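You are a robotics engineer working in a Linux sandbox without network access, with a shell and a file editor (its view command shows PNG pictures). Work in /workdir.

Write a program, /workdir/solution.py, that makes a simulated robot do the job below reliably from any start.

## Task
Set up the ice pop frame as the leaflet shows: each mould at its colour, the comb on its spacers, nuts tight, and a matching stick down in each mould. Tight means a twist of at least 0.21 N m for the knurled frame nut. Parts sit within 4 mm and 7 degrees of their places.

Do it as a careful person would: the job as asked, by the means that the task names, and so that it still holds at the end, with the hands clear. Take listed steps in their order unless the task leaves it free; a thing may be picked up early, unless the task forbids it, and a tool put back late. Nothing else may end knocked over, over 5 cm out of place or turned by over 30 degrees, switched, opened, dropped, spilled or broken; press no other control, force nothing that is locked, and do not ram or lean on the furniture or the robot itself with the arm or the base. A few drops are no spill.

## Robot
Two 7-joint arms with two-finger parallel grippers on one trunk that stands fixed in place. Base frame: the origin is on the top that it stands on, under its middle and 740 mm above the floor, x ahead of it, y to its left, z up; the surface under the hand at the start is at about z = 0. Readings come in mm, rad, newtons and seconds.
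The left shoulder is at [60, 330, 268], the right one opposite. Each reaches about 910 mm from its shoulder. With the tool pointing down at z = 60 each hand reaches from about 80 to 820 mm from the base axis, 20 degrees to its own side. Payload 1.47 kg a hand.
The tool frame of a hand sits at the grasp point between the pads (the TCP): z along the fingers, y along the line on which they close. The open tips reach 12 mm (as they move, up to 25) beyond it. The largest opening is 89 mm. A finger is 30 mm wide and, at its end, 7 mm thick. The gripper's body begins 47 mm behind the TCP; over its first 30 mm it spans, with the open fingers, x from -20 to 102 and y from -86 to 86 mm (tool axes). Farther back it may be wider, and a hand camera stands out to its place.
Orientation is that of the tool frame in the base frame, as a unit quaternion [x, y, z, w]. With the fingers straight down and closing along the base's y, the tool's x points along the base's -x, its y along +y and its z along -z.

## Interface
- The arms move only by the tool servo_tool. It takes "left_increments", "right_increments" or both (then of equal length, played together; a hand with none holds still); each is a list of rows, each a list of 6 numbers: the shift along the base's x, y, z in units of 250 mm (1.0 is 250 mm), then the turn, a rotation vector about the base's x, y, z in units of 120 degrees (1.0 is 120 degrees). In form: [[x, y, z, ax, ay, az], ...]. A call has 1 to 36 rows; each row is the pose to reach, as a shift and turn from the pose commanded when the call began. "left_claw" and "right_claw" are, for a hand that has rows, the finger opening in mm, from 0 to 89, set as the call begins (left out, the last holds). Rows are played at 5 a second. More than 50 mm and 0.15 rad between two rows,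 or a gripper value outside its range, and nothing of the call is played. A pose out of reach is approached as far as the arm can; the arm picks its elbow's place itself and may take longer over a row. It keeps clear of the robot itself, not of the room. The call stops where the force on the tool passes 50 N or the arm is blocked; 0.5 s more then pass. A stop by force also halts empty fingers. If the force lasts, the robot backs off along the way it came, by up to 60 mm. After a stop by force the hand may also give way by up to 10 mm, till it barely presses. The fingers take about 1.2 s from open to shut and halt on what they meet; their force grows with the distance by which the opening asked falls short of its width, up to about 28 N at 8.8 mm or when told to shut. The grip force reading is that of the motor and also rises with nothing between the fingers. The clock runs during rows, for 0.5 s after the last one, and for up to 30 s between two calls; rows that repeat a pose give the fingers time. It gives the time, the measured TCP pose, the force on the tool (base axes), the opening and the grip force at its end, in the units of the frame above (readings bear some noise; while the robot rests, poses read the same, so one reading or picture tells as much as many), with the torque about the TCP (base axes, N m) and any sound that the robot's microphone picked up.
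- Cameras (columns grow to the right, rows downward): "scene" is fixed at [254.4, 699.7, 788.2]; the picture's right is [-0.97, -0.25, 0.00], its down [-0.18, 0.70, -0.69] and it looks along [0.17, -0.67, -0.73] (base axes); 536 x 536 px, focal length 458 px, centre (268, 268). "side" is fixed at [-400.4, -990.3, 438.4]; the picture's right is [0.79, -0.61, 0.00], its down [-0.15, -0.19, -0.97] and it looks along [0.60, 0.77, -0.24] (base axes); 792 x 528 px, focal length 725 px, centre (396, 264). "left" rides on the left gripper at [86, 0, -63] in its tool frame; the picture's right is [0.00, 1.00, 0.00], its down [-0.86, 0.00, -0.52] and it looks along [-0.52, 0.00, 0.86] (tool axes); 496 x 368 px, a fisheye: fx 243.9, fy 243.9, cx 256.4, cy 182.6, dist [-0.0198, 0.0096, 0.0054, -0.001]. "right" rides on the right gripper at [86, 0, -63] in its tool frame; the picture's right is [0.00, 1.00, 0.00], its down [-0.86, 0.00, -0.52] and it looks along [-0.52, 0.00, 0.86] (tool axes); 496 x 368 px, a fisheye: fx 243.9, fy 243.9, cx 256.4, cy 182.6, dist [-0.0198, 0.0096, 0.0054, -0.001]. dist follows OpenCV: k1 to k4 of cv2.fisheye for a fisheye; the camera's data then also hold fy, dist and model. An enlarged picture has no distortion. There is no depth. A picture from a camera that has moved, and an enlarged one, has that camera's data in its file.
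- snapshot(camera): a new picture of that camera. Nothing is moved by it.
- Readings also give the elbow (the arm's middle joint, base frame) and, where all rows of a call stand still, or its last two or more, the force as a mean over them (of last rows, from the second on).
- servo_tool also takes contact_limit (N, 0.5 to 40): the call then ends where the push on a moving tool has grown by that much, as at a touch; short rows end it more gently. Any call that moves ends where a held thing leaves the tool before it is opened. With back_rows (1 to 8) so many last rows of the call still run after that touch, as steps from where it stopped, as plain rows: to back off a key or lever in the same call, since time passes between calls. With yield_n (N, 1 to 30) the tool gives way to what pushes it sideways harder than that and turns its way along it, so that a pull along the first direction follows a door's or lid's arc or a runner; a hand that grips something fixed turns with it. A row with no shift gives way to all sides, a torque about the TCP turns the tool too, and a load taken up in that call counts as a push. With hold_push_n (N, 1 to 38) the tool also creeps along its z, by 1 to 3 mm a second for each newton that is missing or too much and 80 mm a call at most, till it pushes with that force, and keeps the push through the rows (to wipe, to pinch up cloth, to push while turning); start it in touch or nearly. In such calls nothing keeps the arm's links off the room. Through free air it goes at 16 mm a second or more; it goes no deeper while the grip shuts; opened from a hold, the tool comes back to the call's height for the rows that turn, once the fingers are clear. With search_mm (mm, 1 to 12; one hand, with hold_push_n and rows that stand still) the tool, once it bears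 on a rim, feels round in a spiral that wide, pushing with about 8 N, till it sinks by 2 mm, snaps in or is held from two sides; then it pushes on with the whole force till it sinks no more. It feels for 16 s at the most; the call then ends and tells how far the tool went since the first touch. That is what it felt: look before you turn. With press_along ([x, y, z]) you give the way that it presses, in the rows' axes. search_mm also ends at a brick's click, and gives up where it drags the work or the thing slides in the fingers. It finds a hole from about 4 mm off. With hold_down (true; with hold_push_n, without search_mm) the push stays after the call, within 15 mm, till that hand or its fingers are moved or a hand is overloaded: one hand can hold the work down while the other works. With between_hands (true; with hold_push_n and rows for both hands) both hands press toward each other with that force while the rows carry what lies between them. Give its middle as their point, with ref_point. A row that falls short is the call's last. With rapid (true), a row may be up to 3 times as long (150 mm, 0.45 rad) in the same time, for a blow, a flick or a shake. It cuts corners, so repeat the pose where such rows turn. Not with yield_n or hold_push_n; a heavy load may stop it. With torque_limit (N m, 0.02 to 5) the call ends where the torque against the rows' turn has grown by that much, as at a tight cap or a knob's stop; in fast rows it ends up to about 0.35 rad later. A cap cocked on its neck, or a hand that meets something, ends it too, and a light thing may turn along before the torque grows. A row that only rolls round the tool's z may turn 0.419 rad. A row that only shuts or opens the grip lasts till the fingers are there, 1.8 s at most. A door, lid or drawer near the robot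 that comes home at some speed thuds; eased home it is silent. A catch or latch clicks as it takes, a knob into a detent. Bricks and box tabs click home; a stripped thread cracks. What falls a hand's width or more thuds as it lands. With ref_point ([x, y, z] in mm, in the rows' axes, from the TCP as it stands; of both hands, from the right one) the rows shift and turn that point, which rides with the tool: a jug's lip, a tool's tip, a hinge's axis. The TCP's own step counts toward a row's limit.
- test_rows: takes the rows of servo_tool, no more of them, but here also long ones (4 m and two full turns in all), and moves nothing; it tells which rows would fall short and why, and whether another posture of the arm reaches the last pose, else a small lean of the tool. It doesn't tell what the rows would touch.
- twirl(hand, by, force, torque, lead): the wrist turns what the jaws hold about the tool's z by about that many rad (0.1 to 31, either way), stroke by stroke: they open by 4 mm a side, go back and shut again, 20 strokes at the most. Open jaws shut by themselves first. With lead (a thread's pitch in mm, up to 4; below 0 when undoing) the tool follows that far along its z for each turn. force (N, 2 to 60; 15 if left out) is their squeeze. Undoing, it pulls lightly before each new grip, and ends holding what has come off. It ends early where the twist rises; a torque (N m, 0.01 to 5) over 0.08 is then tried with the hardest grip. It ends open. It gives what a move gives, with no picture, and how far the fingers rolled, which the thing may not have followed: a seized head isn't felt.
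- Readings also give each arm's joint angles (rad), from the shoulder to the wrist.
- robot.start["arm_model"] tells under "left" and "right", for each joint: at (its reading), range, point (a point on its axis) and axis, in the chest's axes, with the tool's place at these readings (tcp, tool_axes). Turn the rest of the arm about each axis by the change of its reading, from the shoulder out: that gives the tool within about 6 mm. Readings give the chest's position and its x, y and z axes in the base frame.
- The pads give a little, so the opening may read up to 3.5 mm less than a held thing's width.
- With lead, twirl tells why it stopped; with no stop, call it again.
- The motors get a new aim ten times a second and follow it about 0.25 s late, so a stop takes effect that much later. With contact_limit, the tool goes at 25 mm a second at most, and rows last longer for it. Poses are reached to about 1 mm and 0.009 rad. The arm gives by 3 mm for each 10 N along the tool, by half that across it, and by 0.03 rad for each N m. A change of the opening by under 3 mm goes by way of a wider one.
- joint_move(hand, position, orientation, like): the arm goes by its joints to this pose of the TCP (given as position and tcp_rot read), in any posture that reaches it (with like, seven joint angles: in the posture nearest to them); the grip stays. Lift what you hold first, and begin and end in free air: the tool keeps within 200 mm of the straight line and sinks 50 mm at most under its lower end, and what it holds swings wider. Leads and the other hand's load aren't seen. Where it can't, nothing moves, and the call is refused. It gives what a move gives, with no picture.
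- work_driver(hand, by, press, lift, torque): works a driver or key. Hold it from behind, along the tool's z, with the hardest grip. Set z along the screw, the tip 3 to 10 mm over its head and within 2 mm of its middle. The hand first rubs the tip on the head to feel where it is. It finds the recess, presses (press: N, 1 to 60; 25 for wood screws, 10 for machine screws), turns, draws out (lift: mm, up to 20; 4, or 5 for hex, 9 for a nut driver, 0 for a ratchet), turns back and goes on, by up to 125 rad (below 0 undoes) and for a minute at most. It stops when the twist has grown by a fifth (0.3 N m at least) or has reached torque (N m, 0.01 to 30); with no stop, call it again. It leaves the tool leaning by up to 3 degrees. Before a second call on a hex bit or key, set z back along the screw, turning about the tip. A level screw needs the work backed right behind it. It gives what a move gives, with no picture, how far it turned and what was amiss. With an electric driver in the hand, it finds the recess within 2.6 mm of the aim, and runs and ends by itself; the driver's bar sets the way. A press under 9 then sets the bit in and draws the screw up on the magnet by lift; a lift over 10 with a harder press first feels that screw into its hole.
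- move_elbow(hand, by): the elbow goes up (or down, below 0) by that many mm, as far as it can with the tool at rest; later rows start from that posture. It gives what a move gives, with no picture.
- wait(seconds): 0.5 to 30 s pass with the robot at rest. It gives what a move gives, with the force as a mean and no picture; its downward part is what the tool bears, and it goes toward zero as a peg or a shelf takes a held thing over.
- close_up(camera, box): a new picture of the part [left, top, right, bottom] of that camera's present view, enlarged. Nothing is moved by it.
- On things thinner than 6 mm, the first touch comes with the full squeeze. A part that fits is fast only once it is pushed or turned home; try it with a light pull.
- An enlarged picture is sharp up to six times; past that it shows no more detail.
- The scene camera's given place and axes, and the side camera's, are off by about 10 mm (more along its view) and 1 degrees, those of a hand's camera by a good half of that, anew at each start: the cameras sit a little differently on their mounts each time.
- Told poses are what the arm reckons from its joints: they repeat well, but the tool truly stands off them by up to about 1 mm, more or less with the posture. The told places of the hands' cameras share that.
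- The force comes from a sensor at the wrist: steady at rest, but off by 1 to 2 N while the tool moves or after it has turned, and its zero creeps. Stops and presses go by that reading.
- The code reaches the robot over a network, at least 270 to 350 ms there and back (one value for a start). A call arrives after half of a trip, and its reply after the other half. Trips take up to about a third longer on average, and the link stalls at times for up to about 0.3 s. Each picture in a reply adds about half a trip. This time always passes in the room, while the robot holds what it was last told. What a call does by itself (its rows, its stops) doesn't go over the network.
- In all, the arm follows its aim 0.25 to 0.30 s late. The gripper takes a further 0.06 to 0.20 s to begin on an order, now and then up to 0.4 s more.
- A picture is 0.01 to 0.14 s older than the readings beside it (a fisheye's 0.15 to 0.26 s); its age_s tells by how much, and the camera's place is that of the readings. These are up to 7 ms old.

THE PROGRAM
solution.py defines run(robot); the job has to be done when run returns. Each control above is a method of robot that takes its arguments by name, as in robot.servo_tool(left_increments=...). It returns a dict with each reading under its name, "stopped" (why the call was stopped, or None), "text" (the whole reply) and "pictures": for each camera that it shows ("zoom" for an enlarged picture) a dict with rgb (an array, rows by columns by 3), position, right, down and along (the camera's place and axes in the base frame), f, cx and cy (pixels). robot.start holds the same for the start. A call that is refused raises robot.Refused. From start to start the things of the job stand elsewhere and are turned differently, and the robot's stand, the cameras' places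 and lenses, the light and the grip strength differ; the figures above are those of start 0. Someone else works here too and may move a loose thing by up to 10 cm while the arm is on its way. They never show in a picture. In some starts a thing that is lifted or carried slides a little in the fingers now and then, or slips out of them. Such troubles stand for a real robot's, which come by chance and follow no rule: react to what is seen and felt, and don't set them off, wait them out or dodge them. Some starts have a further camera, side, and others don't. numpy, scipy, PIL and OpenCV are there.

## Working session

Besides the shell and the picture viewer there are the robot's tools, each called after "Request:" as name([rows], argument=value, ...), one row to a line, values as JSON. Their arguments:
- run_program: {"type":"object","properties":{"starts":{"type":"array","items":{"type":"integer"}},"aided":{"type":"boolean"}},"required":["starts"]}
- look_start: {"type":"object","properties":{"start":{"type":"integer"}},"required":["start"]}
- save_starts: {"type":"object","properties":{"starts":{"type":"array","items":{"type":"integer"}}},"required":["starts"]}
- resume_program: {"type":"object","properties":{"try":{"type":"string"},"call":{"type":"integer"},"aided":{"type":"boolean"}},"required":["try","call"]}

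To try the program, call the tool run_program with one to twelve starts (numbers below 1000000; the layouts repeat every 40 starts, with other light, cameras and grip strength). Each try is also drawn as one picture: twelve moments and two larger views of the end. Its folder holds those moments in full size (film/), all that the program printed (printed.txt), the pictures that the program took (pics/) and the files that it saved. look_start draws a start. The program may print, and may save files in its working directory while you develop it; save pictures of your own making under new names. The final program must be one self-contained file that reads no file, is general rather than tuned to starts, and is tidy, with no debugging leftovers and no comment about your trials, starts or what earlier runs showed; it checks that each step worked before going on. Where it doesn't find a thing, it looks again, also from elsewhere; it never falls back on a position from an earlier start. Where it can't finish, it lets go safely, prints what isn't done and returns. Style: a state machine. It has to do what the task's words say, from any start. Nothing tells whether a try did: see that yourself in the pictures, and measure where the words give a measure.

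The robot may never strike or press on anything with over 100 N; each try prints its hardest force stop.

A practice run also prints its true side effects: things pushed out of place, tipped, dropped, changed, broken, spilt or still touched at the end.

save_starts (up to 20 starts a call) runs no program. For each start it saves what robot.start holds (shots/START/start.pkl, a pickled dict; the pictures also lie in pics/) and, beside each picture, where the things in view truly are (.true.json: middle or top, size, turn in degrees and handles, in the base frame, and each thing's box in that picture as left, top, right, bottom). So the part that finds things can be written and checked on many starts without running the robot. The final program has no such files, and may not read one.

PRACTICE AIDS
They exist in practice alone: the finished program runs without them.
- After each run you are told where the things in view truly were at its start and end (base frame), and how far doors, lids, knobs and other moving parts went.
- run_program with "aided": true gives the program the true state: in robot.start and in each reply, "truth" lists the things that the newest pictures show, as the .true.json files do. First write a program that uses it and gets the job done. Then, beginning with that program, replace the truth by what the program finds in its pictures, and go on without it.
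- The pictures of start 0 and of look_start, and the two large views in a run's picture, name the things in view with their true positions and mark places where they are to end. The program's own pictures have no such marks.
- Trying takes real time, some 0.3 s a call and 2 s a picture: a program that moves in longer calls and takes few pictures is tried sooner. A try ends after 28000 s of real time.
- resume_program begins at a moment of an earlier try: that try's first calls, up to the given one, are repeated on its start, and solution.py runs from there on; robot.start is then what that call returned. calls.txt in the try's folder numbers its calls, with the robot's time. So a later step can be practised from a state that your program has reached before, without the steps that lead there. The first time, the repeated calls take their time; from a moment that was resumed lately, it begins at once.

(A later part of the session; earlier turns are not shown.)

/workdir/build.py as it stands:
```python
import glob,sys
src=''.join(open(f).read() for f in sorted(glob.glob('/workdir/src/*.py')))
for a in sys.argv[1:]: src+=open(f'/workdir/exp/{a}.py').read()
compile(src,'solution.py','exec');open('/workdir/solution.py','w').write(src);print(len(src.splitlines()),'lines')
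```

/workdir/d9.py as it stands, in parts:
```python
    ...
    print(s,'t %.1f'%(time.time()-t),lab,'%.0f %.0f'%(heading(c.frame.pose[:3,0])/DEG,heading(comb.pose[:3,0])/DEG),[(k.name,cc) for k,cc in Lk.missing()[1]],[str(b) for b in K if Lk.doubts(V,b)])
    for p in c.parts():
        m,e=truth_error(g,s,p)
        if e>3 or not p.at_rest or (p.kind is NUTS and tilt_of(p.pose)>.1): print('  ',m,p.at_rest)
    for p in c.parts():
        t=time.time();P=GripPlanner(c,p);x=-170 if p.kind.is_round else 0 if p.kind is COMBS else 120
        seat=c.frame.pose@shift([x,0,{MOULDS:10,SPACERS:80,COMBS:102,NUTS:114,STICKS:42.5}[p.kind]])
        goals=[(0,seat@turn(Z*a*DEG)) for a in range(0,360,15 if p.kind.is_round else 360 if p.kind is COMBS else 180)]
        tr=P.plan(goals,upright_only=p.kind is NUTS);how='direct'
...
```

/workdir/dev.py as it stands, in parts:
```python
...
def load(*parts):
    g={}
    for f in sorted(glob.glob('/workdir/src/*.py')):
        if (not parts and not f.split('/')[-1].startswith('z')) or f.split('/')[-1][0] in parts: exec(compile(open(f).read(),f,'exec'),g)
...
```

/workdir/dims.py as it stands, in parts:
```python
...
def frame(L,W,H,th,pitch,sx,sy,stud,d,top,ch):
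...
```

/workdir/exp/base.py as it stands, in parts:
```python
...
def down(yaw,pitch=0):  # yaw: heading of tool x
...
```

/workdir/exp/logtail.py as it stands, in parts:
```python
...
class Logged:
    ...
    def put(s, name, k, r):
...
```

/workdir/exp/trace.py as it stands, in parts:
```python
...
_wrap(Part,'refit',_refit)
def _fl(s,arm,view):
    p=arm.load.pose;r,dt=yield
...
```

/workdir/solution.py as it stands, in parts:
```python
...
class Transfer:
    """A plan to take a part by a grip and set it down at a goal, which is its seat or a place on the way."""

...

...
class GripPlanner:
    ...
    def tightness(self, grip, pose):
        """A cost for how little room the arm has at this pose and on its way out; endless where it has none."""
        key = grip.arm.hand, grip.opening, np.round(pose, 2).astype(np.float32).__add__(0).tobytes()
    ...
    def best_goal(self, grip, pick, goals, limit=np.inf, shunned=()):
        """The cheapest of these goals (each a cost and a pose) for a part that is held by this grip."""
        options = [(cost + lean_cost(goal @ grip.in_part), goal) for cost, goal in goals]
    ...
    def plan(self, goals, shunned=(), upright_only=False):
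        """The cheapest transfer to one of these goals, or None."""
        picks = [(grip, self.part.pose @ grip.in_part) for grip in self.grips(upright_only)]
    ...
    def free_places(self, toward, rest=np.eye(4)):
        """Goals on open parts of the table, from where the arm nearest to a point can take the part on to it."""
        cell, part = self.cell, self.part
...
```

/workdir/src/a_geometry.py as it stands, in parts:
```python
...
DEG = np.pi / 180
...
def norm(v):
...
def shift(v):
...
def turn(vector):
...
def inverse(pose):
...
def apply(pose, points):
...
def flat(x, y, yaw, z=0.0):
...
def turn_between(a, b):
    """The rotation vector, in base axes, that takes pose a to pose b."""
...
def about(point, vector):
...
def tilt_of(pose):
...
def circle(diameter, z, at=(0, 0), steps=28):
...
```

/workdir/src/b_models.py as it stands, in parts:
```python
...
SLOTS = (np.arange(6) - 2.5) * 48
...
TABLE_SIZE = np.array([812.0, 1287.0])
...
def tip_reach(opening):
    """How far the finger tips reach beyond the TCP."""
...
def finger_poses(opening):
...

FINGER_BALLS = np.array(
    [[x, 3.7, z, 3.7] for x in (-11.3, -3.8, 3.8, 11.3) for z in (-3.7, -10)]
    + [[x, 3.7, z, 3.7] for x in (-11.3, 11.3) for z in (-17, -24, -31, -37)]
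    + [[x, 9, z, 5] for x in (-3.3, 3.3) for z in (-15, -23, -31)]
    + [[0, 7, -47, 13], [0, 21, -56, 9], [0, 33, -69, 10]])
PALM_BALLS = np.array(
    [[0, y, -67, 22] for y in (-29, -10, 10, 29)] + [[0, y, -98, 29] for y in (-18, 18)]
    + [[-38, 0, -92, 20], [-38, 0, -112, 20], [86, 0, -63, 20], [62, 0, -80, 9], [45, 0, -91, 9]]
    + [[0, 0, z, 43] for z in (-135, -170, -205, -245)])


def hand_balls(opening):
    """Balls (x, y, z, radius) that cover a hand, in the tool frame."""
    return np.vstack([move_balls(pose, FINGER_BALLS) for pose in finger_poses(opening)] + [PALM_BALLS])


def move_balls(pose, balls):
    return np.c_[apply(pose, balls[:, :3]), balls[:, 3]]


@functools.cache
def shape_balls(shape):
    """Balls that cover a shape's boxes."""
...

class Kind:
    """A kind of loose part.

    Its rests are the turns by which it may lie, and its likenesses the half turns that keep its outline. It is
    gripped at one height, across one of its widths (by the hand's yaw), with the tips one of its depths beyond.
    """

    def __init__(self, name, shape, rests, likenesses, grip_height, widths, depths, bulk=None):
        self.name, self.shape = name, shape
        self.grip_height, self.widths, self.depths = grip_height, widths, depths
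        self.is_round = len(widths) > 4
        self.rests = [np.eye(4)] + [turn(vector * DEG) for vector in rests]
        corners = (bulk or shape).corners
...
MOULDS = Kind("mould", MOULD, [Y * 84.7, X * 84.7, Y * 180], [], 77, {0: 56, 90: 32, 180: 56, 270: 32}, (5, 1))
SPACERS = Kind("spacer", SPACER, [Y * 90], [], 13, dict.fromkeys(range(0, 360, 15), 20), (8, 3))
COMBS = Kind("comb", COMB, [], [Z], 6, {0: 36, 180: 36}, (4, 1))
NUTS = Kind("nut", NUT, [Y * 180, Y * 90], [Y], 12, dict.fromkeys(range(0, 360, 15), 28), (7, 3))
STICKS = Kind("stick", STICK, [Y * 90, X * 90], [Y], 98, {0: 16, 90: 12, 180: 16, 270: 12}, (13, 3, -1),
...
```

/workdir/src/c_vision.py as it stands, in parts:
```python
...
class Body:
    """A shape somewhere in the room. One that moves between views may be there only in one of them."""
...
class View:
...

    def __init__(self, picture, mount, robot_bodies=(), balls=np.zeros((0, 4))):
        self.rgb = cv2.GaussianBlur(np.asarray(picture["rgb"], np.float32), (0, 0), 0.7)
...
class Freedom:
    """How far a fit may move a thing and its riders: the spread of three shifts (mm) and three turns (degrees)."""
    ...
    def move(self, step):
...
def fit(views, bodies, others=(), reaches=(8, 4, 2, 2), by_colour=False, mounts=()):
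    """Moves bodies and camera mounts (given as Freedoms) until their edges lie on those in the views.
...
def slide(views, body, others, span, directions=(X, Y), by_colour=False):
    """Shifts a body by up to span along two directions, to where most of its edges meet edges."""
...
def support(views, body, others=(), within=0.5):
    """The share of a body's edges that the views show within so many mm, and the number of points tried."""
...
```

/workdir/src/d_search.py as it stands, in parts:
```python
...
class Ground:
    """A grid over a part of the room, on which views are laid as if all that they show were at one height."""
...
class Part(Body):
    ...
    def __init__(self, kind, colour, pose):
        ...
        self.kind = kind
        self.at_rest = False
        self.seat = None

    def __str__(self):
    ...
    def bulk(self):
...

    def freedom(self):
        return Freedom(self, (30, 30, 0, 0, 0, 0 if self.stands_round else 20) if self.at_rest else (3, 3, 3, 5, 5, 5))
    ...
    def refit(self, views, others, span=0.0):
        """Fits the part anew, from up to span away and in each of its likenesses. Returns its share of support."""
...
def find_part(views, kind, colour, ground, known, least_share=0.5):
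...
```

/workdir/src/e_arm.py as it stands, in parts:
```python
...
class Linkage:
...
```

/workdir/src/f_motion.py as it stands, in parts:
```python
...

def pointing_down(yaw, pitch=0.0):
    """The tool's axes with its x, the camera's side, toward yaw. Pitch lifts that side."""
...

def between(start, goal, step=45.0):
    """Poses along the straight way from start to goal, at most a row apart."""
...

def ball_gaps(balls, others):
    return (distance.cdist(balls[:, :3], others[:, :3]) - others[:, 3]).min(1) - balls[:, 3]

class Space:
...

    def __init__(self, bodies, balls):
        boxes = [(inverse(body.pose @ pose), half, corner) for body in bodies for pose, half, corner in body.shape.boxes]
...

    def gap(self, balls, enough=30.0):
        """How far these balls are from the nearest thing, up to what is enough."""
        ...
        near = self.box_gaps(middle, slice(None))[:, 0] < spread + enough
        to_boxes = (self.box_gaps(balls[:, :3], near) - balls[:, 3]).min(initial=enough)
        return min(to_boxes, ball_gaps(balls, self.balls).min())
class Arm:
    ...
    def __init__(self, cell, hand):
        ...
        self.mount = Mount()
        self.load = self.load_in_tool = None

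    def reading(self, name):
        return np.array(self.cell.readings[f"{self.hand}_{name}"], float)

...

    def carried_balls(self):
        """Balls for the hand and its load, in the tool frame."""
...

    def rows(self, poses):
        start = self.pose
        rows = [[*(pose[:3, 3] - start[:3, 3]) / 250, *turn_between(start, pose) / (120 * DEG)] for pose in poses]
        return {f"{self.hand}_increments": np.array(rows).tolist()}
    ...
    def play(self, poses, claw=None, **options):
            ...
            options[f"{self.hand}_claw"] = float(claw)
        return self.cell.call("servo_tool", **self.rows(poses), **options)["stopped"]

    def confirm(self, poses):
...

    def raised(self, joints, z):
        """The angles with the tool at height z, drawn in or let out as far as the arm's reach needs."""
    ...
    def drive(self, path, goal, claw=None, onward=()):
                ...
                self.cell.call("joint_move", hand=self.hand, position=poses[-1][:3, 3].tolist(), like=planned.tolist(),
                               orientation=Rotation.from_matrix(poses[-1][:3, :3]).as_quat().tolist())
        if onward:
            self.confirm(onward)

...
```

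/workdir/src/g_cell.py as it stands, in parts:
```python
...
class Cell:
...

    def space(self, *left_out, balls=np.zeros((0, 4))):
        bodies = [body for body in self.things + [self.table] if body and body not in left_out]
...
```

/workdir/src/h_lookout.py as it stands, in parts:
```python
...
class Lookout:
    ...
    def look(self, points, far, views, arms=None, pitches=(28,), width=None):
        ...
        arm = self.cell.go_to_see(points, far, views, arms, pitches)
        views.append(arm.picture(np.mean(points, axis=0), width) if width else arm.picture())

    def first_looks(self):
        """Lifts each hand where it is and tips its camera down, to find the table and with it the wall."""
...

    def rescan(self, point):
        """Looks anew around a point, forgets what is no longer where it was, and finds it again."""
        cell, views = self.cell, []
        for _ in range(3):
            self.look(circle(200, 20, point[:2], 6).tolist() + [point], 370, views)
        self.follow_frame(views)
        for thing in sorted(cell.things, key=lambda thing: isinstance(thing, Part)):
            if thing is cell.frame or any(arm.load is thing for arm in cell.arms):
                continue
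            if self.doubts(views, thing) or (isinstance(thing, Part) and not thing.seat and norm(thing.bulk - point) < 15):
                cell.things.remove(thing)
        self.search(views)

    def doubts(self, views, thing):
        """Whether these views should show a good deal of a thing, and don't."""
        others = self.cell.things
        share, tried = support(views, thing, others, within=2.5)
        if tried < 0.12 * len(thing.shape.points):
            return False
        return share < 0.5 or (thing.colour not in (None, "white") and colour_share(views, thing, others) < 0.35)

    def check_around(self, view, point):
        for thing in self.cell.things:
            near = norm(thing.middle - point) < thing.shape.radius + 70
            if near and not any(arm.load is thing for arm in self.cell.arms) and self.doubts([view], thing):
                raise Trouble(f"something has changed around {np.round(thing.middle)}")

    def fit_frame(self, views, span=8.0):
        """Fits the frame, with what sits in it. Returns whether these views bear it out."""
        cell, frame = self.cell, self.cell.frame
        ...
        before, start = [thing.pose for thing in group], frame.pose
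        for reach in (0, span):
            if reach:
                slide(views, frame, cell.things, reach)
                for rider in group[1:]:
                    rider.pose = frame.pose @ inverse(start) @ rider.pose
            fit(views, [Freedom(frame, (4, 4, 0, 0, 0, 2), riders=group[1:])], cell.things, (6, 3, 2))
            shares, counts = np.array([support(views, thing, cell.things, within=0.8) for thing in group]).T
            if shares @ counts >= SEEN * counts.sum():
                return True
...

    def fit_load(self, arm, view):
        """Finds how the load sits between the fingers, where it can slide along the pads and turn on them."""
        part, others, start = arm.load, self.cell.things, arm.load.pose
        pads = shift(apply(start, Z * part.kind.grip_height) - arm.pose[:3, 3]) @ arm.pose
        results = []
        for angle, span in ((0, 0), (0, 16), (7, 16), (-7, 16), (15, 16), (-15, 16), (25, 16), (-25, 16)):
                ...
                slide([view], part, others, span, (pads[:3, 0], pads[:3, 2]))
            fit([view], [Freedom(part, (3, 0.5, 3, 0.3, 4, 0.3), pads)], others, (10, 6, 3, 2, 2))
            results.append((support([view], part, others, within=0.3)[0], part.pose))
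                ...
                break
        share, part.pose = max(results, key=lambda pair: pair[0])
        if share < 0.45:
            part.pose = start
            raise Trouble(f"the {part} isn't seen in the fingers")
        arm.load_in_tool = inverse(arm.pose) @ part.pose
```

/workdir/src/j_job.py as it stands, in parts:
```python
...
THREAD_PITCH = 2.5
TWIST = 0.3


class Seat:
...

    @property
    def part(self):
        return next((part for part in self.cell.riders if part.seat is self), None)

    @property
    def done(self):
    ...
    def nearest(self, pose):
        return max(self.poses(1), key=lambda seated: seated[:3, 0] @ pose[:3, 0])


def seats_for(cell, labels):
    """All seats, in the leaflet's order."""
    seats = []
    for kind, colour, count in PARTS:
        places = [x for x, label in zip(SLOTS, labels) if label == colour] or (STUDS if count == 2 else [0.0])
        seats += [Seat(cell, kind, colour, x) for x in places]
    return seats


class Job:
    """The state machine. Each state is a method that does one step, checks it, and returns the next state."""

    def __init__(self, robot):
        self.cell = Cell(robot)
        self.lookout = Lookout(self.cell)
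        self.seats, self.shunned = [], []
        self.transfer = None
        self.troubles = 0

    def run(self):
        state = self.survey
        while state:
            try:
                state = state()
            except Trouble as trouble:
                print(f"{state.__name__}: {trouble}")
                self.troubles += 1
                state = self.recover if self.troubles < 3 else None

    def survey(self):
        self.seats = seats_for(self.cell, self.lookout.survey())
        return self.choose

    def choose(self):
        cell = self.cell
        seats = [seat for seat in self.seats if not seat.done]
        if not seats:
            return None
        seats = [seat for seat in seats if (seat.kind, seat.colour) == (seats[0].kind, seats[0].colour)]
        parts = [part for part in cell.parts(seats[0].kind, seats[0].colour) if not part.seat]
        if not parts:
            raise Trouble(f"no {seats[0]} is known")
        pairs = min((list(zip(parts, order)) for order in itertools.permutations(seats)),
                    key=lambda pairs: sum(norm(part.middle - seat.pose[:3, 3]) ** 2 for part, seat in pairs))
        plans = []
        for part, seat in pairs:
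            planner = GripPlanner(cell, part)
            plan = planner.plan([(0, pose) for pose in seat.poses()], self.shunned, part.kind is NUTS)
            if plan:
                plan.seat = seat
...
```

View /workdir/v/a.png

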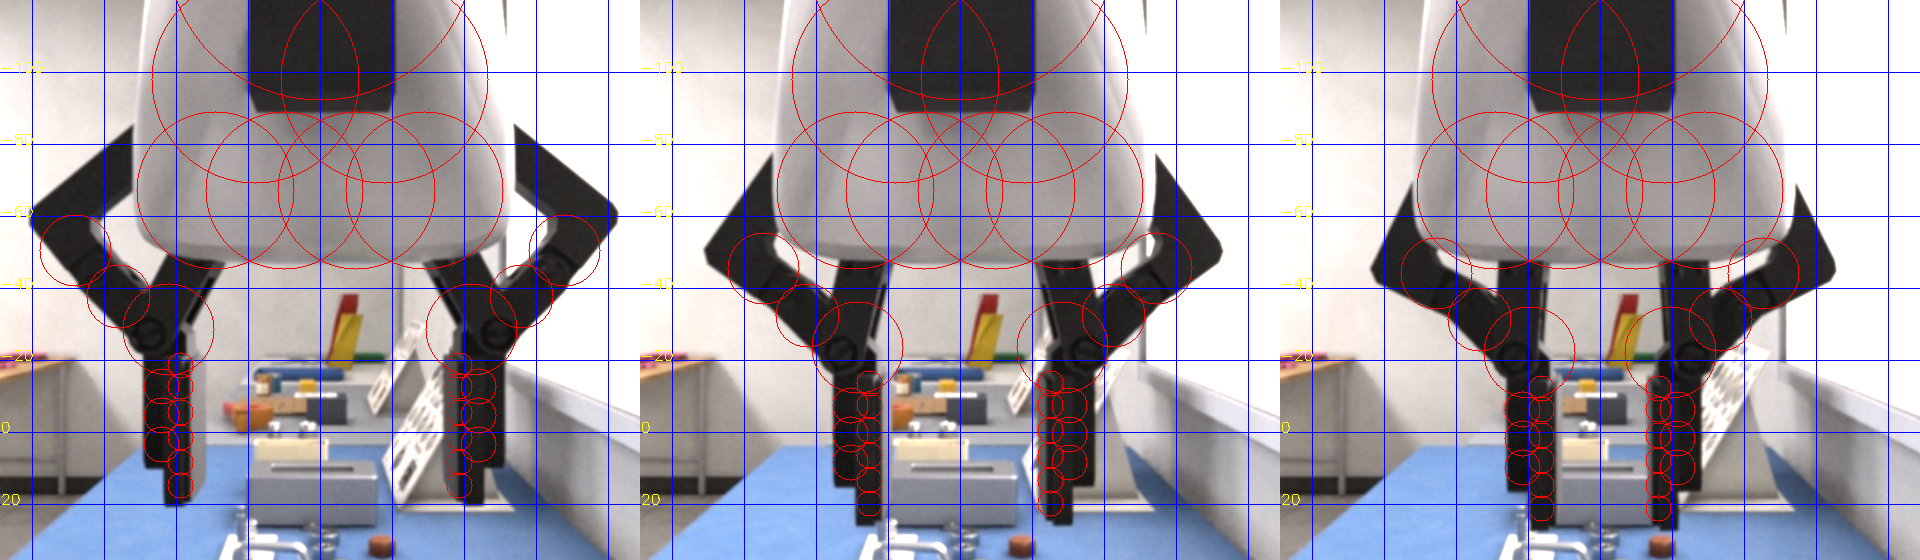

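```bash
cd /workdir && cat > ed.py <<'EOF'
import glob
def sub(old,new,count=1):
    hits=[f for f in sorted(glob.glob('/workdir/src/*.py')) if old in open(f).read()]
    assert len(hits)==1,(hits,old[:70]);s=open(hits[0]).read();assert s.count(old)==count,(s.count(old),old[:70])
    open(hits[0],'w').write(s.replace(old,new))
def span(a,b,new):
    hits=[f for f in sorted(glob.glob('/workdir/src/*.py')) if a in open(f).read()]
    assert len(hits)==1,(hits,a);s=open(hits[0]).read();assert s.count(a)==1,a
    i=s.index(a);j=len(s) if b is None else s.index(b,i+len(a));open(hits[0],'w').write(s[:i]+new+s[j:])
EOF
git init -q 2>/dev/null; printf 'runs\nshots\nv\npics\nstart0\n__pycache__\n' > .gitignore; git add -A >/dev/null 2>&1; git -c user.name=a -c user.email=a@b commit -qm wip
python3 - <<'EOF'
from ed import *
span('FINGER_BALLS = np.array(','def move_balls','''FINGER_BALLS = np.array(
    [[x, 3.7, z, 3.7] for x in (-11.3, -3.8, 3.8, 11.3) for z in (-3.7, -10)]
    + [[x, 3.7, z, 3.7] for x in (-11.3, 11.3) for z in (-17, -24, -31, -37)]
    + [[x, 9.5, z, 5] for x in (-3.3, 3.3) for z in (-14, -22, -30, -38)])
PALM_BALLS = np.array(
    [[0, y, -66, 22] for y in (-31, -10, 10, 31)] + [[0, y, -98, 29] for y in (-20, 20)]
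    + [[-38, 0, -92, 20], [-38, 0, -112, 20], [86, 0, -63, 20], [62, 0, -80, 9], [45, 0, -91, 9]]
    + [[0, 0, z, 43] for z in (-135, -170, -205, -245)])


@functools.cache
def hand_balls(opening):
    """Balls (x, y, z, radius) that cover a hand, in the tool frame."""
    link = np.linspace([6, opening / 2 + 12, tip_reach(opening) - 47, 7.5],
                       [6, 47 + 0.37 * opening, -37 - 0.35 * opening, 6.5], 5)
    links = [link * [x, y, 1, 1] for x in (-1, 1) for y in (-1, 1)]
    return np.vstack([move_balls(pose, FINGER_BALLS) for pose in finger_poses(opening)] + links + [PALM_BALLS])


''')
span('class Kind:','        self.rests =','''class Kind:
    """A kind of loose part.

    Its rests are the turns by which it may lie, and its likenesses the half turns that keep its outline. It is
    gripped at one height, across one of its widths (by the hand's yaw), with the tips one of its depths beyond.
    """

    def __init__(self, name, shape, rests, likenesses, grip_height, widths, depths, bulk=None):
        self.name, self.shape = name, shape
        self.grip_height, self.widths, self.depths = grip_height, widths, depths
        self.is_round = len(widths) > 4
''')
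sub('{0: 36, 180: 36}, (4, 1))','{0: 36, 180: 36}, (4.7, 1))')
# commanded pose
sub('''        self.load = self.load_in_tool = None

''','''        self.load = self.load_in_tool = None
        self.aim = self.pose

''')
sub('''    def rows(self, poses):
        start = self.pose
''','''    def rows(self, poses):
        start = self.aim
''')
sub('''        return self.cell.call("servo_tool", **self.rows(poses), **options)["stopped"]
''','''        stopped = self.cell.call("servo_tool", **self.rows(poses), **options)["stopped"]
        off = norm(self.pose[:3, 3] - poses[-1][:3, 3]) > 2.5 or norm(turn_between(self.pose, poses[-1])) > 0.02
        self.aim = blend(poses[-1], self.pose, 1.0 if stopped or off else 0.2)
        return stopped

    def grip_to(self, opening):
        self.play([self.aim], opening)
''')
span('def between(start','def ball_gaps','''def blend(start, goal, share):
    return shift(share * (goal - start)[:3, 3]) @ about(start[:3, 3], share * turn_between(start, goal)) @ start


def between(start, goal, step=45.0):
    """Poses along the straight way from start to goal, at most a row apart."""
    count = int(max(norm((goal - start)[:3, 3]) / step, norm(turn_between(start, goal)) / 0.13)) + 1
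    return [blend(start, goal, k / count) for k in range(1, count + 1)]


''')
sub('''                               orientation=Rotation.from_matrix(poses[-1][:3, :3]).as_quat().tolist())
''','''                               orientation=Rotation.from_matrix(poses[-1][:3, :3]).as_quat().tolist())
                self.aim = self.pose
''')
sub('''        for reach in (0, span):
            if reach:
                slide(views, frame, cell.things, reach)
                for rider in group[1:]:
                    rider.pose = frame.pose @ inverse(start) @ rider.pose
            fit(views, [Freedom(frame, (4, 4, 0, 0, 0, 2), riders=group[1:])], cell.things, (6, 3, 2))
''','''        for reach in (0, span):
            frame.pose = shift(-Z * start[2, 3]) @ start
            if reach:
                slide(views, frame, cell.things, reach)
            for rider in group[1:]:
                rider.pose = frame.pose @ inverse(start) @ rider.pose
            fit(views, [Freedom(frame, (4, 4, 0.3, 0, 0, 2), riders=group[1:])], cell.things, (6, 3, 2))
''')
sub('''        pads = shift(apply(start, Z * part.kind.grip_height) - arm.pose[:3, 3]) @ arm.pose
''','''        pads = arm.pose @ shift(Z * (tip_reach(arm.opening) - 7))
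''')
sub('''    def fit_load(self, arm, view):''','''    def fit_load(self, arm, view, roll=0.3):''')
sub('Freedom(part, (3, 0.5, 3, 0.3, 4, 0.3), pads)','Freedom(part, (3, 0.5, 3, roll, 4, 0.3), pads)')
EOF
cat > src/i_grasp.py <<'EOF'


# ---------------------------------------------------------------- planning grips

class Grip:
    """One way to hold a part: the tool's pose in the part's frame, as the fingers close and once they hold it.

    The hand may pitch about the line between its pads, stand aside of that line, or come in with a slight roll.
    """

    def __init__(self, kind, place, width, pitch, depth, play, aside, roll):
        self.width, self.opening = width, min(width + 2 * play, OPEN)
        self.pitch, self.roll = pitch, roll
        self.is_coaxial = pitch == aside == roll == 0 and place[2, 2] > 0.9
        on_line = place @ pointing_down(0, pitch * DEG)
        reach = [aside, 0, depth - tip_reach(width)]
        self.in_part = self.at_pick = on_line @ shift(reach)
        if roll:
            low_tip = [0, np.sign(roll) * (self.opening / 2 + 3.7), tip_reach(width)]
            self.at_pick = self.in_part @ about(low_tip, X * roll * DEG)
        self.standoff = 28 + min(45, depth - ((kind.shape.corners - place[:3, 3]) @ on_line[:3, 2]).min())
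        self.cost = (4 * kind.depths.index(depth) + 2 * (width != kind.widths[0]) + 5 * (self.opening < width + 10)
                     + 6 * (kind is COMBS and pitch != 0) + 8 * (aside != 0) + 0.7 * abs(roll))

    def backed_off(self, pose):
        return pose @ shift(-Z * self.standoff)


@functools.cache
def grips_of(kind):
    places = [(flat(0, 0, yaw * DEG, kind.grip_height), width) for yaw, width in kind.widths.items()]
    length = kind.shape.high[2]
    if length < OPEN:
        places += [(shift(Z * length / 2) @ turn(X * side * np.pi / 2), length) for side in (-1, 1)]
    variants = [(7, 0, 0), (3.5, 0, 0)]
    if kind in (MOULDS, COMBS):
        variants += [(3.5, 0, side * roll) for side in (-1, 1) for roll in (6, 9, 12)]
    else:
        variants += [(3.5, side * 9, 0) for side in (-1, 1)]
    return [Grip(kind, *place, pitch, depth, *variant) for place, pitch, depth, variant
            in itertools.product(places, range(-180, 180, 10), kind.depths, variants)]


class Transfer:
    """A plan to take a part by a grip and set it down at a goal, which is its seat or a place on the way."""

    def __init__(self, arm, part, grip, goal, cost):
        self.arm, self.part, self.grip, self.goal, self.cost = arm, part, grip, goal, cost
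        self.seat = None


def lean_cost(down):
    """A cost for a tool whose z has this downward part."""
    lean = np.arccos(np.clip(down, -1, 1))
    return np.where(lean < 75 * DEG, 5 * lean + 5 * lean ** 2, np.inf)


class GripPlanner:
    """Weighs the ways of taking one part and setting it down. Poses at which an arm has failed are shunned."""

    def __init__(self, cell, part, shunned, *left_out):
        self.cell, self.part, self.shunned = cell, part, shunned
        self.space = cell.space(part, *left_out)
        self.known = {}

    def tightness(self, arm, grip, pose):
        """A cost for how little room the arm has at this pose and on its way out; endless where it has none."""
        key = arm.hand, grip.opening, np.int32(np.rint(100 * pose)).tobytes()
        if key not in self.known:
            self.known[key] = self.weigh(arm, grip, pose)
        return self.known[key]

    def weigh(self, arm, grip, pose):
        balls = hand_balls(grip.opening)
        stages = [(0, balls), (0, hand_balls(grip.width)), (12, balls), (25, balls)]
        if any(self.space.gap(move_balls(pose @ shift(-Z * back), hand), 5) < 1 for back, hand in stages):
            return np.inf
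        gap = np.inf
        for place in (shift(Z * 8) @ pose, grip.backed_off(pose)):
            joints = arm.linkage.posture(place)
            gap = -np.inf if joints is None else min(gap, arm.gap(self.space, joints, balls))
            if gap < 1:
                return np.inf
        to_trunk = ball_gaps(move_balls(pose, balls), self.cell.trunk).min()
        failures = sum(arm is other and norm((pose - at)[:3, 3]) < 25 and norm(turn_between(pose, at)) < 0.3
                       for other, at in self.shunned)
        return np.square(max(0, 9 - gap) / 2) + max(0, 30 - to_trunk) / 2 + 12 * failures

    def best_goal(self, arm, grip, pick, goals, limit=np.inf):
        """The cheapest of these goals (each a cost and a pose) for a part that is held by this grip."""
        lean = lean_cost(-goals[0][1][2, :3] @ grip.in_part[:3, 2])
        options = [(cost + lean + 0.4 * arm.effort(goal @ grip.in_part, pick), goal)
                   for cost, goal in goals if cost + lean < limit]
        best = limit, None
        for cost, goal in sorted(options, key=lambda option: option[0]):
            if cost >= best[0]:
                break
            best = min(best, (cost + self.tightness(arm, grip, goal @ grip.in_part), goal), key=lambda option: option[0])
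        return best

    def plan(self, goals, coaxial=False):
        """The cheapest transfer to one of these goals, or None."""
        grips = [grip for grip in grips_of(self.part.kind) if goals and (grip.is_coaxial or not coaxial)]
        if not grips:
            return None
        now = lean_cost(-np.array([grip.at_pick[:3, 2] for grip in grips]) @ self.part.pose[2, :3])
        now += [grip.cost for grip in grips]
        later = lean_cost(-np.array([grip.in_part[:3, 2] for grip in grips]) @ goals[0][1][2, :3])
        best, limit = None, np.inf
        for k, arm in itertools.product(np.argsort(now + later), self.cell.arms):
            if now[k] + later[k] >= limit - 1:
                break
            pick = self.part.pose @ grips[k].at_pick
            cost = now[k] + 0.4 * arm.effort(pick)
            if cost + later[k] < limit:
                cost += self.tightness(arm, grips[k], pick)
            if cost + later[k] < limit:
                rest, goal = self.best_goal(arm, grips[k], pick, goals, limit - cost)
                if goal is not None:
                    limit = cost + rest
                    best = Transfer(arm, self.part, grips[k], goal, limit)
        return best

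    def free_places(self, toward, rest):
        """Goals on open parts of the table, from where the arm nearest to a point can take the part on to it."""
        cell, part = self.cell, self.part
        steps = [np.arange(90 - side / 2, side / 2 - 90, 20.0) for side in TABLE_SIZE]
        points = apply(cell.table.pose, [[x, y, 3] for x, y in itertools.product(*steps)])
        room = np.minimum(self.space.box_gaps(points, slice(-1)).min(0),
                          ball_gaps(np.pad(points, ((0, 0), (0, 1))), self.space.balls) - 40)
        shoulder = min((arm.linkage.shoulder for arm in cell.arms),
                       key=lambda at: norm(at - toward) - 3 * min(self.space.box_gaps(at[None], slice(None)).min(), 250))
        reach = norm((points - shoulder)[:, :2])
        costs = (np.square(np.maximum(0, 95 - room) / 12) + np.square(np.maximum(0, np.abs(reach - 420) - 130) / 20)
                 + (norm(points - part.middle) + norm(points - toward)) / 200)
        costs[room < 38] = np.inf
        lowest = apply(rest, part.shape.corners)[:, 2].min()
        lying = shift(-apply(rest, part.shape.middle) * [1, 1, 0] - Z * lowest) @ rest
        goals = []
        while costs.min() < np.inf and len(goals) < 100:
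            point = points[costs.argmin()]
            poses = [flat(*point[:2], yaw * DEG) @ lying for yaw in range(0, 360, 30)]
            goals += [(costs.min(), pose) for pose in poses
                      if self.space.gap(move_balls(pose, shape_balls(part.shape)), floor=False) > 12]
            costs[norm(points - point) < 90] = np.inf
        return [(cost - goals[0][0], goal) for cost, goal in goals]

    def plan_aside(self, toward):
        """A transfer to an open place on the table, in the best of the part's rests that can be reached."""
        plans = (self.plan(self.free_places(toward, rest)) for rest in self.part.kind.rests)
        return next(filter(None, plans), None)
EOF
python3 - <<'EOF'
from ed import *
sub('''    def gap(self, balls, enough=30.0):''','''    def gap(self, balls, enough=30.0, floor=True):''')
sub('''        to_boxes = (''','''        near[-1] &= floor
        to_boxes = (''')
sub('def pointing_down(','@functools.cache\ndef pointing_down(')
sub('[Y * 180, Y * 90], [Y], 12','[Y * 90, Y * 180], [Y], 12')
EOF
```

```text
bash: git: command not found
```

```bash
cd /workdir && mkdir -p bak && cp -r src bak/src1 && python3 - <<'EOF'
from ed import *
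span('class Job:',None,'''class Job:
    """The state machine. Each state is a method that does one step, checks it, and returns the next state."""

    def __init__(self, robot):
        self.cell = Cell(robot)
        self.lookout = Lookout(self.cell)
        self.seats, self.shunned = [], []
        self.transfer = None
        self.most_done = self.tries = 0

    def run(self):
        state = self.survey
        while state:
            try:
                state = state()
            except Trouble as trouble:
                print(f"Trouble in '{state.__name__}': {trouble}")
                self.tries += 1
                state = self.recover if self.tries < PATIENCE else self.give_up

    def survey(self):
        self.seats = seats_for(self.cell, self.lookout.survey())
        return self.choose

    def choose(self):
        """Plans the next transfer for the first step of the leaflet that isn't done."""
        cell = self.cell
        self.transfer = None
        for seat, part in itertools.product(self.seats, cell.parts()):
            if not seat.part and not part.seat and seat.holds(part):
                seat.take(part)
        seats = [seat for seat in self.seats if not seat.done]
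        done = len(self.seats) - len(seats)
        self.tries, self.most_done = (0, done) if done > self.most_done else (self.tries + 1, self.most_done)
        if self.tries >= PATIENCE:
            return self.give_up
        if not seats:
            return self.inspect
        kind, colour = seats[0].kind, seats[0].colour
        seats = [seat for seat in seats if seat.kind is kind and seat.colour == colour]
        parts = [part for part in cell.parts(kind, colour) if not part.seat or part.seat in seats]
        if not parts:
            raise Trouble(f"no {colour} {kind.name} is in sight")
        for part in parts:
            if not part.at_rest and not part.studied:
                self.lookout.study(part)
                return self.choose
        self.transfer = next_transfer(cell, parts, seats, self.shunned)
        return self.approach

    def approach(self):
        """Takes the open hand over the part, and looks whether it is still there."""
        plan, cell = self.transfer, self.cell
        arm, part, grip, pick = plan.arm, plan.part, plan.grip, plan.pick
        arm.travel(grip.backed_off(pick), grip.opening, between(grip.backed_off(pick), pick))
        view = arm.picture_of(part)
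        if part.refit([view], cell.things, span=10) < SEEN or self.lookout.doubts([view], part):
            raise Trouble(f"the {part} isn't where it was")
        self.lookout.check_around(view, part.bulk)
        moved = norm((plan.pick - pick)[:3, 3]) > 5 or norm(turn_between(pick, plan.pick)) > 0.12
        if moved or GripPlanner(cell, part, []).tightness(arm, grip, plan.pick) == np.inf:
            return self.choose
        return self.grip

    def grip(self):
        plan = self.transfer
        arm, part, grip = plan.arm, plan.part, plan.grip
        arm.play([plan.pick @ shift(-Z * back) for back in (grip.standoff - 8, 7, 3, 0)], contact_limit=5)
        if norm((arm.pose - plan.pick)[:3, 3]) > 3:
            raise Trouble(f"the fingers met something on the way to the {part}")
        arm.grip_to(0)
        if not -4 < arm.opening - grip.width < 3:
            raise Trouble(f"the {part} isn't between the fingers")
        arm.load, arm.load_in_tool = part, inverse(grip.in_part)
        return self.tighten if part.seat else self.carry

    def carry(self):
        plan, arm = self.transfer, self.transfer.arm
        arm.lift_clear()
        above = shift(Z * (plan.depth + (18 if plan.seat else 30))) @ plan.place
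        arm.travel(above, onward=between(above, plan.place))
        return self.aim

    def aim(self):
        """Finds, in one picture, how the part sits in the fingers and where its seat is."""
        plan, arm = self.transfer, self.transfer.arm
        view = arm.picture_of(plan.part)
        seen = self.lookout.fit_load(arm, view, roll=0.3 + abs(plan.grip.roll) / 3)
        if plan.seat:
            if not seen:
                raise Trouble(f"the {plan.part} isn't seen in the fingers")
            if not self.lookout.fit_frame([view]):
                raise Trouble("the frame isn't where it was")
            plan.goal = plan.seat.nearest(plan.goal)
        return self.lower

    def lower(self):
        plan, arm, part = self.transfer, self.transfer.arm, self.transfer.part
        place, depth = plan.place, plan.depth
        arm.move(between(arm.pose, shift(Z * (depth + 6)) @ place))
        heights = np.r_[depth + 5, np.arange(depth + 3, depth - 8, -2.0), np.arange(depth - 10, 4, -5.0), 2, 0.5, -0.5]
        heights = heights[heights > -0.6]
        arm.play([shift(Z * h) @ place for h in heights], contact_limit=7)
        if part.kind is NUTS and plan.seat:
            return self.tighten
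        if plan.seat and part.pose[2, 3] - plan.goal[2, 3] > 10:
            raise Trouble(f"the {part} didn't go down")
        return self.release

    def tighten(self):
        plan, arm = self.transfer, self.transfer.arm
        for _ in range(8):
            reply = self.cell.call("twirl", hand=arm.hand, by=8, lead=THREAD_PITCH, torque=TWIST)
            arm.aim = arm.pose
            arm.picture_of(plan.part)
            if reply["stopped"] or "twist" in reply["text"]:
                break
        plan.seat.tight = True
        return self.release

    def release(self):
        plan, arm = self.transfer, self.transfer.arm
        arm.load = None
        arm.grip_to(plan.grip.opening)
        arm.move(between(arm.aim, plan.grip.backed_off(arm.aim), 20))
        return self.check

    def check(self):
        """Looks whether the part stays where it was put."""
        plan, part, things = self.transfer, self.transfer.part, self.cell.things
        part.pose, part.at_rest = plan.goal, plan.seat is None
        view = plan.arm.picture_of(part)
        if plan.seat:
            self.lookout.fit_frame([view])
        if part.refit([view], things, span=4) < SEEN or (plan.seat and not plan.seat.holds(part)):
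            raise Trouble(f"the {part} isn't where it was put")
        if plan.seat:
            plan.seat.take(part)
            fit([view], [part.freedom()], things, (3, 2))
        return self.choose

    def recover(self):
        """Sets down what is still held, or else frees the hand and looks anew where the trouble was."""
        plan, cell = self.transfer, self.cell
        if not self.seats:
            return self.survey
        if not plan:
            self.lookout.rescan(cell.frame.middle)
            return self.choose
        arm, part = plan.arm, plan.part
        self.shunned.append((arm, plan.place if arm.load else plan.pick))
        cell.call("wait", seconds=1.5)
        if arm.load and arm.is_gripping and not part.seat:
            plan.seat, plan.goal = None, GripPlanner(cell, part, self.shunned).place_aside(arm, plan.grip)
            return self.carry
        arm.load = part.seat = self.transfer = None
        cell.things.remove(part)
        arm.back_out()
        self.lookout.rescan(part.bulk)
        return self.choose

    def inspect(self):
        """Looks over the finished frame from both sides, which also leaves the hands clear of it."""
        cell, views = self.cell, []
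        for _ in range(3):
            self.lookout.look(apply(cell.frame.pose, [[x, 0, 110] for x in SLOTS]), 290, views, pitches=(0, -20))
        self.lookout.follow_frame(views)
        amiss = [part for part in cell.riders if self.lookout.doubts(views, part)]
        for part in amiss:
            cell.things.remove(part)
        if amiss:
            raise Trouble(f"the {amiss[0]} isn't in its seat")
        print("The frame is set up.")

    def give_up(self):
        for arm in self.cell.arms:
            with contextlib.suppress(Trouble):
                if arm.load:
                    arm.play(between(arm.aim, shift(Z * (25 - arm.aim[2, 3])) @ arm.aim), contact_limit=4)
                arm.load = None
                arm.back_out()
        print("Not done:", ", ".join(str(seat) for seat in self.seats if not seat.done) or "the whole job")


def run(robot):
    Job(robot).run()
''')
sub('''TWIST = 0.3
''','''TWIST = 0.3
PATIENCE = 14
''')
sub('''        return max(self.poses(1), key=lambda seated: seated[:3, 0] @ pose[:3, 0])
''','''        return max(self.poses(1), key=lambda seated: seated[:3, 0] @ pose[:3, 0])

    def holds(self, part):
        """Whether this part sits here. A nut does so anywhere on its thread."""
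        if (part.kind, part.colour) != (self.kind, self.colour):
            return False
        off = part.bulk - apply(self.pose, part.kind.middle)
        if self.kind is NUTS:
            off[2] -= np.clip(off[2], 0, self.mouth - self.height)
        return norm(off) < 3.5 and norm(turn_between(part.pose, self.nearest(part.pose))) < 6 * DEG

    def take(self, part):
        rise = max(0, part.pose[2, 3] - self.pose[2, 3]) if self.kind is NUTS else 0
        self.tight &= rise < 3
        part.pose = shift(Z * rise * (not self.tight)) @ self.nearest(part.pose)
        part.seat, part.at_rest = self, True
''')
sub('''class Job:''','''def next_transfer(cell, parts, seats, shunned):
    """The best move toward filling these seats: straight in, by way of the table, or first of a part in the way."""
    on_frame = [part for part in parts if Space([cell.frame]).gap(part.balls(), floor=False) < 25 < part.bulk[2] - 50]
    pairs = min((list(zip(parts, order)) for order in itertools.permutations(seats)),
                key=lambda pairs: sum(norm(part.middle - seat.pose[:3, 3]) ** 2 - 1e7 * (part.seat is seat)
                                      for part, seat in pairs))
    pairs = [(part, seat) for part, seat in pairs if part in on_frame] or pairs
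    planners = [(GripPlanner(cell, part, shunned), seat) for part, seat in pairs]
    plans = [planner.plan_into(seat) for planner, seat in planners]
    if not any(plans):
        plans = [planner.plan_aside(seat.pose[:3, 3]) for planner, seat in planners if not planner.part.seat]
    if any(plans):
        return min(filter(None, plans), key=lambda plan: plan.cost)
    for part, seat in pairs:
        gaps = {other: Space([other]).gap(part.balls(), 100, floor=False) for other in cell.parts() if not other.seat}
        for other in sorted(gaps, key=gaps.get):
            if other is not part and gaps[other] < 70:
                if plan := GripPlanner(cell, other, shunned).plan_aside(other.middle):
                    return plan
    for part, _ in pairs:
        cell.things.remove(part)
    raise Trouble(f"the {parts[0]} can't be gripped as it seems to lie")


class Job:''')
sub('''    def __init__(self, bodies, balls):''','''    def __init__(self, bodies, balls=NO_BALLS):''')
sub('.min(1) - balls[:, 3]','.min(1, initial=np.inf) - balls[:, 3]')
sub('robot_bodies=(), balls=np.zeros((0, 4))','robot_bodies=(), balls=NO_BALLS')
sub('*left_out, balls=np.zeros((0, 4))','*left_out, balls=NO_BALLS')
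sub('FINGER_BALLS = np.array(','NO_BALLS = np.zeros((0, 4))\nFINGER_BALLS = np.array(')
sub('''        self.seat = None


def lean_cost''','''        self.seat = None

    @property
    def pick(self):
        return self.part.pose @ self.grip.at_pick

    @property
    def place(self):
        return self.goal @ inverse(self.arm.load_in_tool)

    @property
    def depth(self):
        return self.seat.mouth - self.seat.height if self.seat else 0.0


def lean_cost''')
sub('''    def plan_aside(self, toward):''','''    def plan_into(self, seat):
        poses = [self.part.pose] if self.part.seat is seat else seat.poses()
        plan = self.plan([(0, pose) for pose in poses], coaxial=seat.kind is NUTS)
        if plan:
            plan.seat = seat
        return plan

    def place_aside(self, arm, grip):
        """An open place on the table for a part that is already held."""
        for rest in self.part.kind.rests:
            goals = self.free_places(self.part.middle, rest)
            if goals and (goal := self.best_goal(arm, grip, arm.pose, goals)[1]) is not None:
                return goal
        raise NoWay(f"there is no place to set the {self.part} down")

    def plan_aside(self, toward):''')
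sub('''        self.at_rest = False
        self.seat = None
''','''        self.at_rest = self.studied = False
        self.seat = None
''')
sub('''    def freedom(self):''','''    def balls(self):
        return move_balls(self.pose, shape_balls(self.shape))

    def freedom(self):''')
sub('''    def carried_balls(self):''','''    @property
    def is_gripping(self):
        return self.opening > 1.5 and self.reading("gripper_force") > 8

    def carried_balls(self):''')
sub('''    def rows(self, poses):''','''    def picture_of(self, part):
        return self.picture(part.bulk, 600 if part.kind is COMBS else 170, slope=1.4)

    def rows(self, poses):''')
sub('''    def raised(self, joints, z):''','''    def lift_clear(self):
        """Lifts the load straight up, till it is clear of what was round it."""
        space, balls = self.cell.space(self.load), self.load.balls()
        height = next((height for height in range(10, 130, 5) if space.gap(balls + [0, 0, height, 0]) > 12), 130)
        self.move(between(self.aim, shift(Z * height) @ self.aim, 20))

    def back_out(self):
        """Lets go, and draws the hand back from whatever is near it."""
        if self.is_gripping or self.opening < 1.5:
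            self.grip_to(min(self.opening + 8, OPEN))
        if self.pose[2, 3] < 220:
            self.play(between(self.aim, self.aim @ shift(-Z * 50)), contact_limit=10)

    def raised(self, joints, z):''')
sub('''        views.append(arm.picture(np.mean(points, axis=0), width) if width else arm.picture())
''','''        views.append(arm.picture(np.mean(points, axis=0), width) if width else arm.picture())
        views[-1].robot_bodies += [Body(arm.load.shape, arm.load.pose) for arm in self.cell.arms if arm.load]
''')
span('    def rescan(self, point):','    def doubts(','''    def rescan(self, point):
        """Looks anew around a point, forgets what is no longer where it was, and finds it again."""
        cell, views = self.cell, []
        for _ in range(3):
            self.look(circle(200, 20, point[:2], 6).tolist() + [[*point[:2], 20]], 370, views)
        self.follow_frame(views)
        cell.things = [thing for thing in cell.things if thing is cell.frame or not self.doubts(views, thing)]
        self.search(views)

    def study(self, part):
        """Finds from near by how a part lies, or that it isn't there."""
        cell, views = self.cell, []
        size = 130 + 2 * part.shape.radius
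        for pitches in ((28, 0), (0,), (0, -15)):
            self.look([part.bulk], 150 + size / 2, views, pitches=pitches, width=size)
        self.fit_frame(views)
        cell.things.remove(part)
        found = find_part(views, part.kind, part.colour, Ground(flat(*part.bulk[:2], 0), (size, size), 3.0), cell.things)
        if found:
            found.studied = True
            cell.things.append(found)

''')
span('    def check_around(self, view, point):','    def fit_frame(','''    def check_around(self, view, point):
        """Makes sure that the things near a point are where they were."""
        things = self.cell.things
        for thing in things:
            if norm(thing.middle - point) < thing.shape.radius + 70 and self.doubts([view], thing, within=4):
                raise Trouble(f"something has changed around {np.round(thing.middle)}")

''')
sub('''    def doubts(self, views, thing):''','''    def doubts(self, views, thing, within=2.5):''')
sub('support(views, thing, others, within=2.5)','support(views, thing, others, within)')
sub('''        share, part.pose = max(results, key=lambda pair: pair[0])
        if share < 0.45:
            part.pose = start
            raise Trouble(f"the {part} isn't seen in the fingers")
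        arm.load_in_tool = inverse(arm.pose) @ part.pose
''','''        share, pose = max(results, key=lambda pair: pair[0])
        part.pose = pose if share > 0.45 else start
        arm.load_in_tool = inverse(arm.pose) @ part.pose
        return share > 0.45
''')
EOF
sed -i 's/def _fl(s,arm,view):/def _fl(s,arm,view,**k):/; s/p%d cost %.1f -> %s cpu %.1f'"'"'%(p.part,_sh(p.part.pose),p.arm.hand,p.grip.width,p.grip.opening,p.grip.pitch,/p%d r%d cost %.1f -> %s cpu %.1f'"'"'%(p.part,_sh(p.part.pose),p.arm.hand,p.grip.width,p.grip.opening,p.grip.pitch,p.grip.roll,/' exp/trace.py
python3 - <<'EOF'
import re
s=open('/workdir/d9.py').read()
i=s.index("    for p in c.parts():\n        t=time.time()")
s=s[:i]+'''    for p in c.parts():
        t=time.time();P=GripPlanner(c,p,[]);x=(170*np.sign((inverse(c.frame.pose)@p.pose)[0,3])) if p.kind.is_round else 0 if p.kind is COMBS else 120
        seat=Seat(c,p.kind,p.colour,x)
        tr=P.plan_into(seat);how='direct'
        if not tr: tr=P.plan_aside(seat.pose[:3,3]);how='staged'
        if how!='direct' or tr.cost>9 or time.time()-t>1.5: print('   ',p,np.int32(p.middle),how,tr and '%s w%d/%d p%d r%d cost %.1f lean %.0f -> %s t%.0f'%(tr.arm.hand,tr.grip.width,tr.grip.opening,tr.grip.pitch,tr.grip.roll,tr.cost,180-tilt_of(p.pose@tr.grip.in_part)/DEG,np.int32(tr.goal[:3,3]),tilt_of(tr.goal)/DEG),'%.1fs'%(time.time()-t))
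'''
open('/workdir/d9.py','w').write(s)
EOF
python3 d9.py runs/012_start33 runs/012_start16 runs/012_start3 runs/012_start32 runs/012_start15
```

```text
33 t 11.9 opgogp -133 -133 [] []
    blue comb [202 195   6] direct right w36/43 p0 r-12 cost 18.1 lean 0 -> [292 152 101] t0 0.1s
    pink mould [400 468  13] direct left w56/70 p-20 r0 cost 21.4 lean 65 -> [210  65   9] t0 0.1s
16 t 11.2 opgogp -90 95 [] []
    blue comb [ 254 -106    6] direct right w36/43 p0 r-9 cost 15.4 lean 0 -> [355 -30 101] t0 0.0s
    green mould [365 429  25] staged left w32/46 p50 r0 cost 18.5 lean 35 -> [ 303 -502    0] t0 0.5s
    yellow nut [ 166 -299    8] staged left w28/42 p-20 r0 cost 11.4 lean 20 -> [163 -62   0] t0 0.4s
3 t 12.0 - -90 -99 [] []
   pink mould [638 602  13] d[-2.5 -3.   0.3] y0 t85/85 True
   pink mould [412 461  50] d[-1.5 -3.2  0. ] y0 t0/0 True
   green mould [432 579  50] d[-1.1 -3.1 -0. ] y0 t0/0 True
    orange mould [580 461  13] staged left w56/70 p70 r0 cost 17.0 lean 15 -> [608 392   0] t0 0.2s
    pink mould [635 599  13] staged left w56/70 p80 r0 cost 2.9 lean 5 -> [432 695   9] t85 0.2s
    yellow nut [170 469   8] staged left w28/42 p10 r0 cost 3.1 lean 10 -> [271 518   0] t0 0.2s
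32 t 11.5 - -88 -90 [] []
   pink mould [317 172  44] d[ 0.4  0.  -0.2] y-3 t25/21 False
   white spacer [284 100  11] d[-0.8  0.3  6.7] y0 t92/0 False
    white spacer [283 100  17] direct right w20/34 p-50 r0 cost 21.3 lean 42 -> [368 128  79] t0 0.2s
15 t 11.5 opgogp -87 -85 [] []
    blue comb [157 -74   6] direct right w36/43 p0 r-6 cost 10.9 lean 0 -> [276 -75 101] t0 0.0s
    white spacer [ 149 -317   11] direct left w20/27 p-20 r0 cost 29.0 lean 20 -> [ 285 -244   79] t0 0.7s
    white spacer [-21  90  11] direct left w20/34 p-10 r0 cost 22.6 lean 10 -> [267  94  80] t0 0.5s
    yellow nut [ -26 -255    8] staged right w28/42 p-30 r0 cost 17.4 lean 30 -> [ 415 -474    0] t0 0.4s
```

```bash
cd /workdir && python3 build.py logtail trace && python3 -m pyflakes solution.py 2>&1 | head
```

```text
2039 lines
python3.13: No module named pyflakes
```

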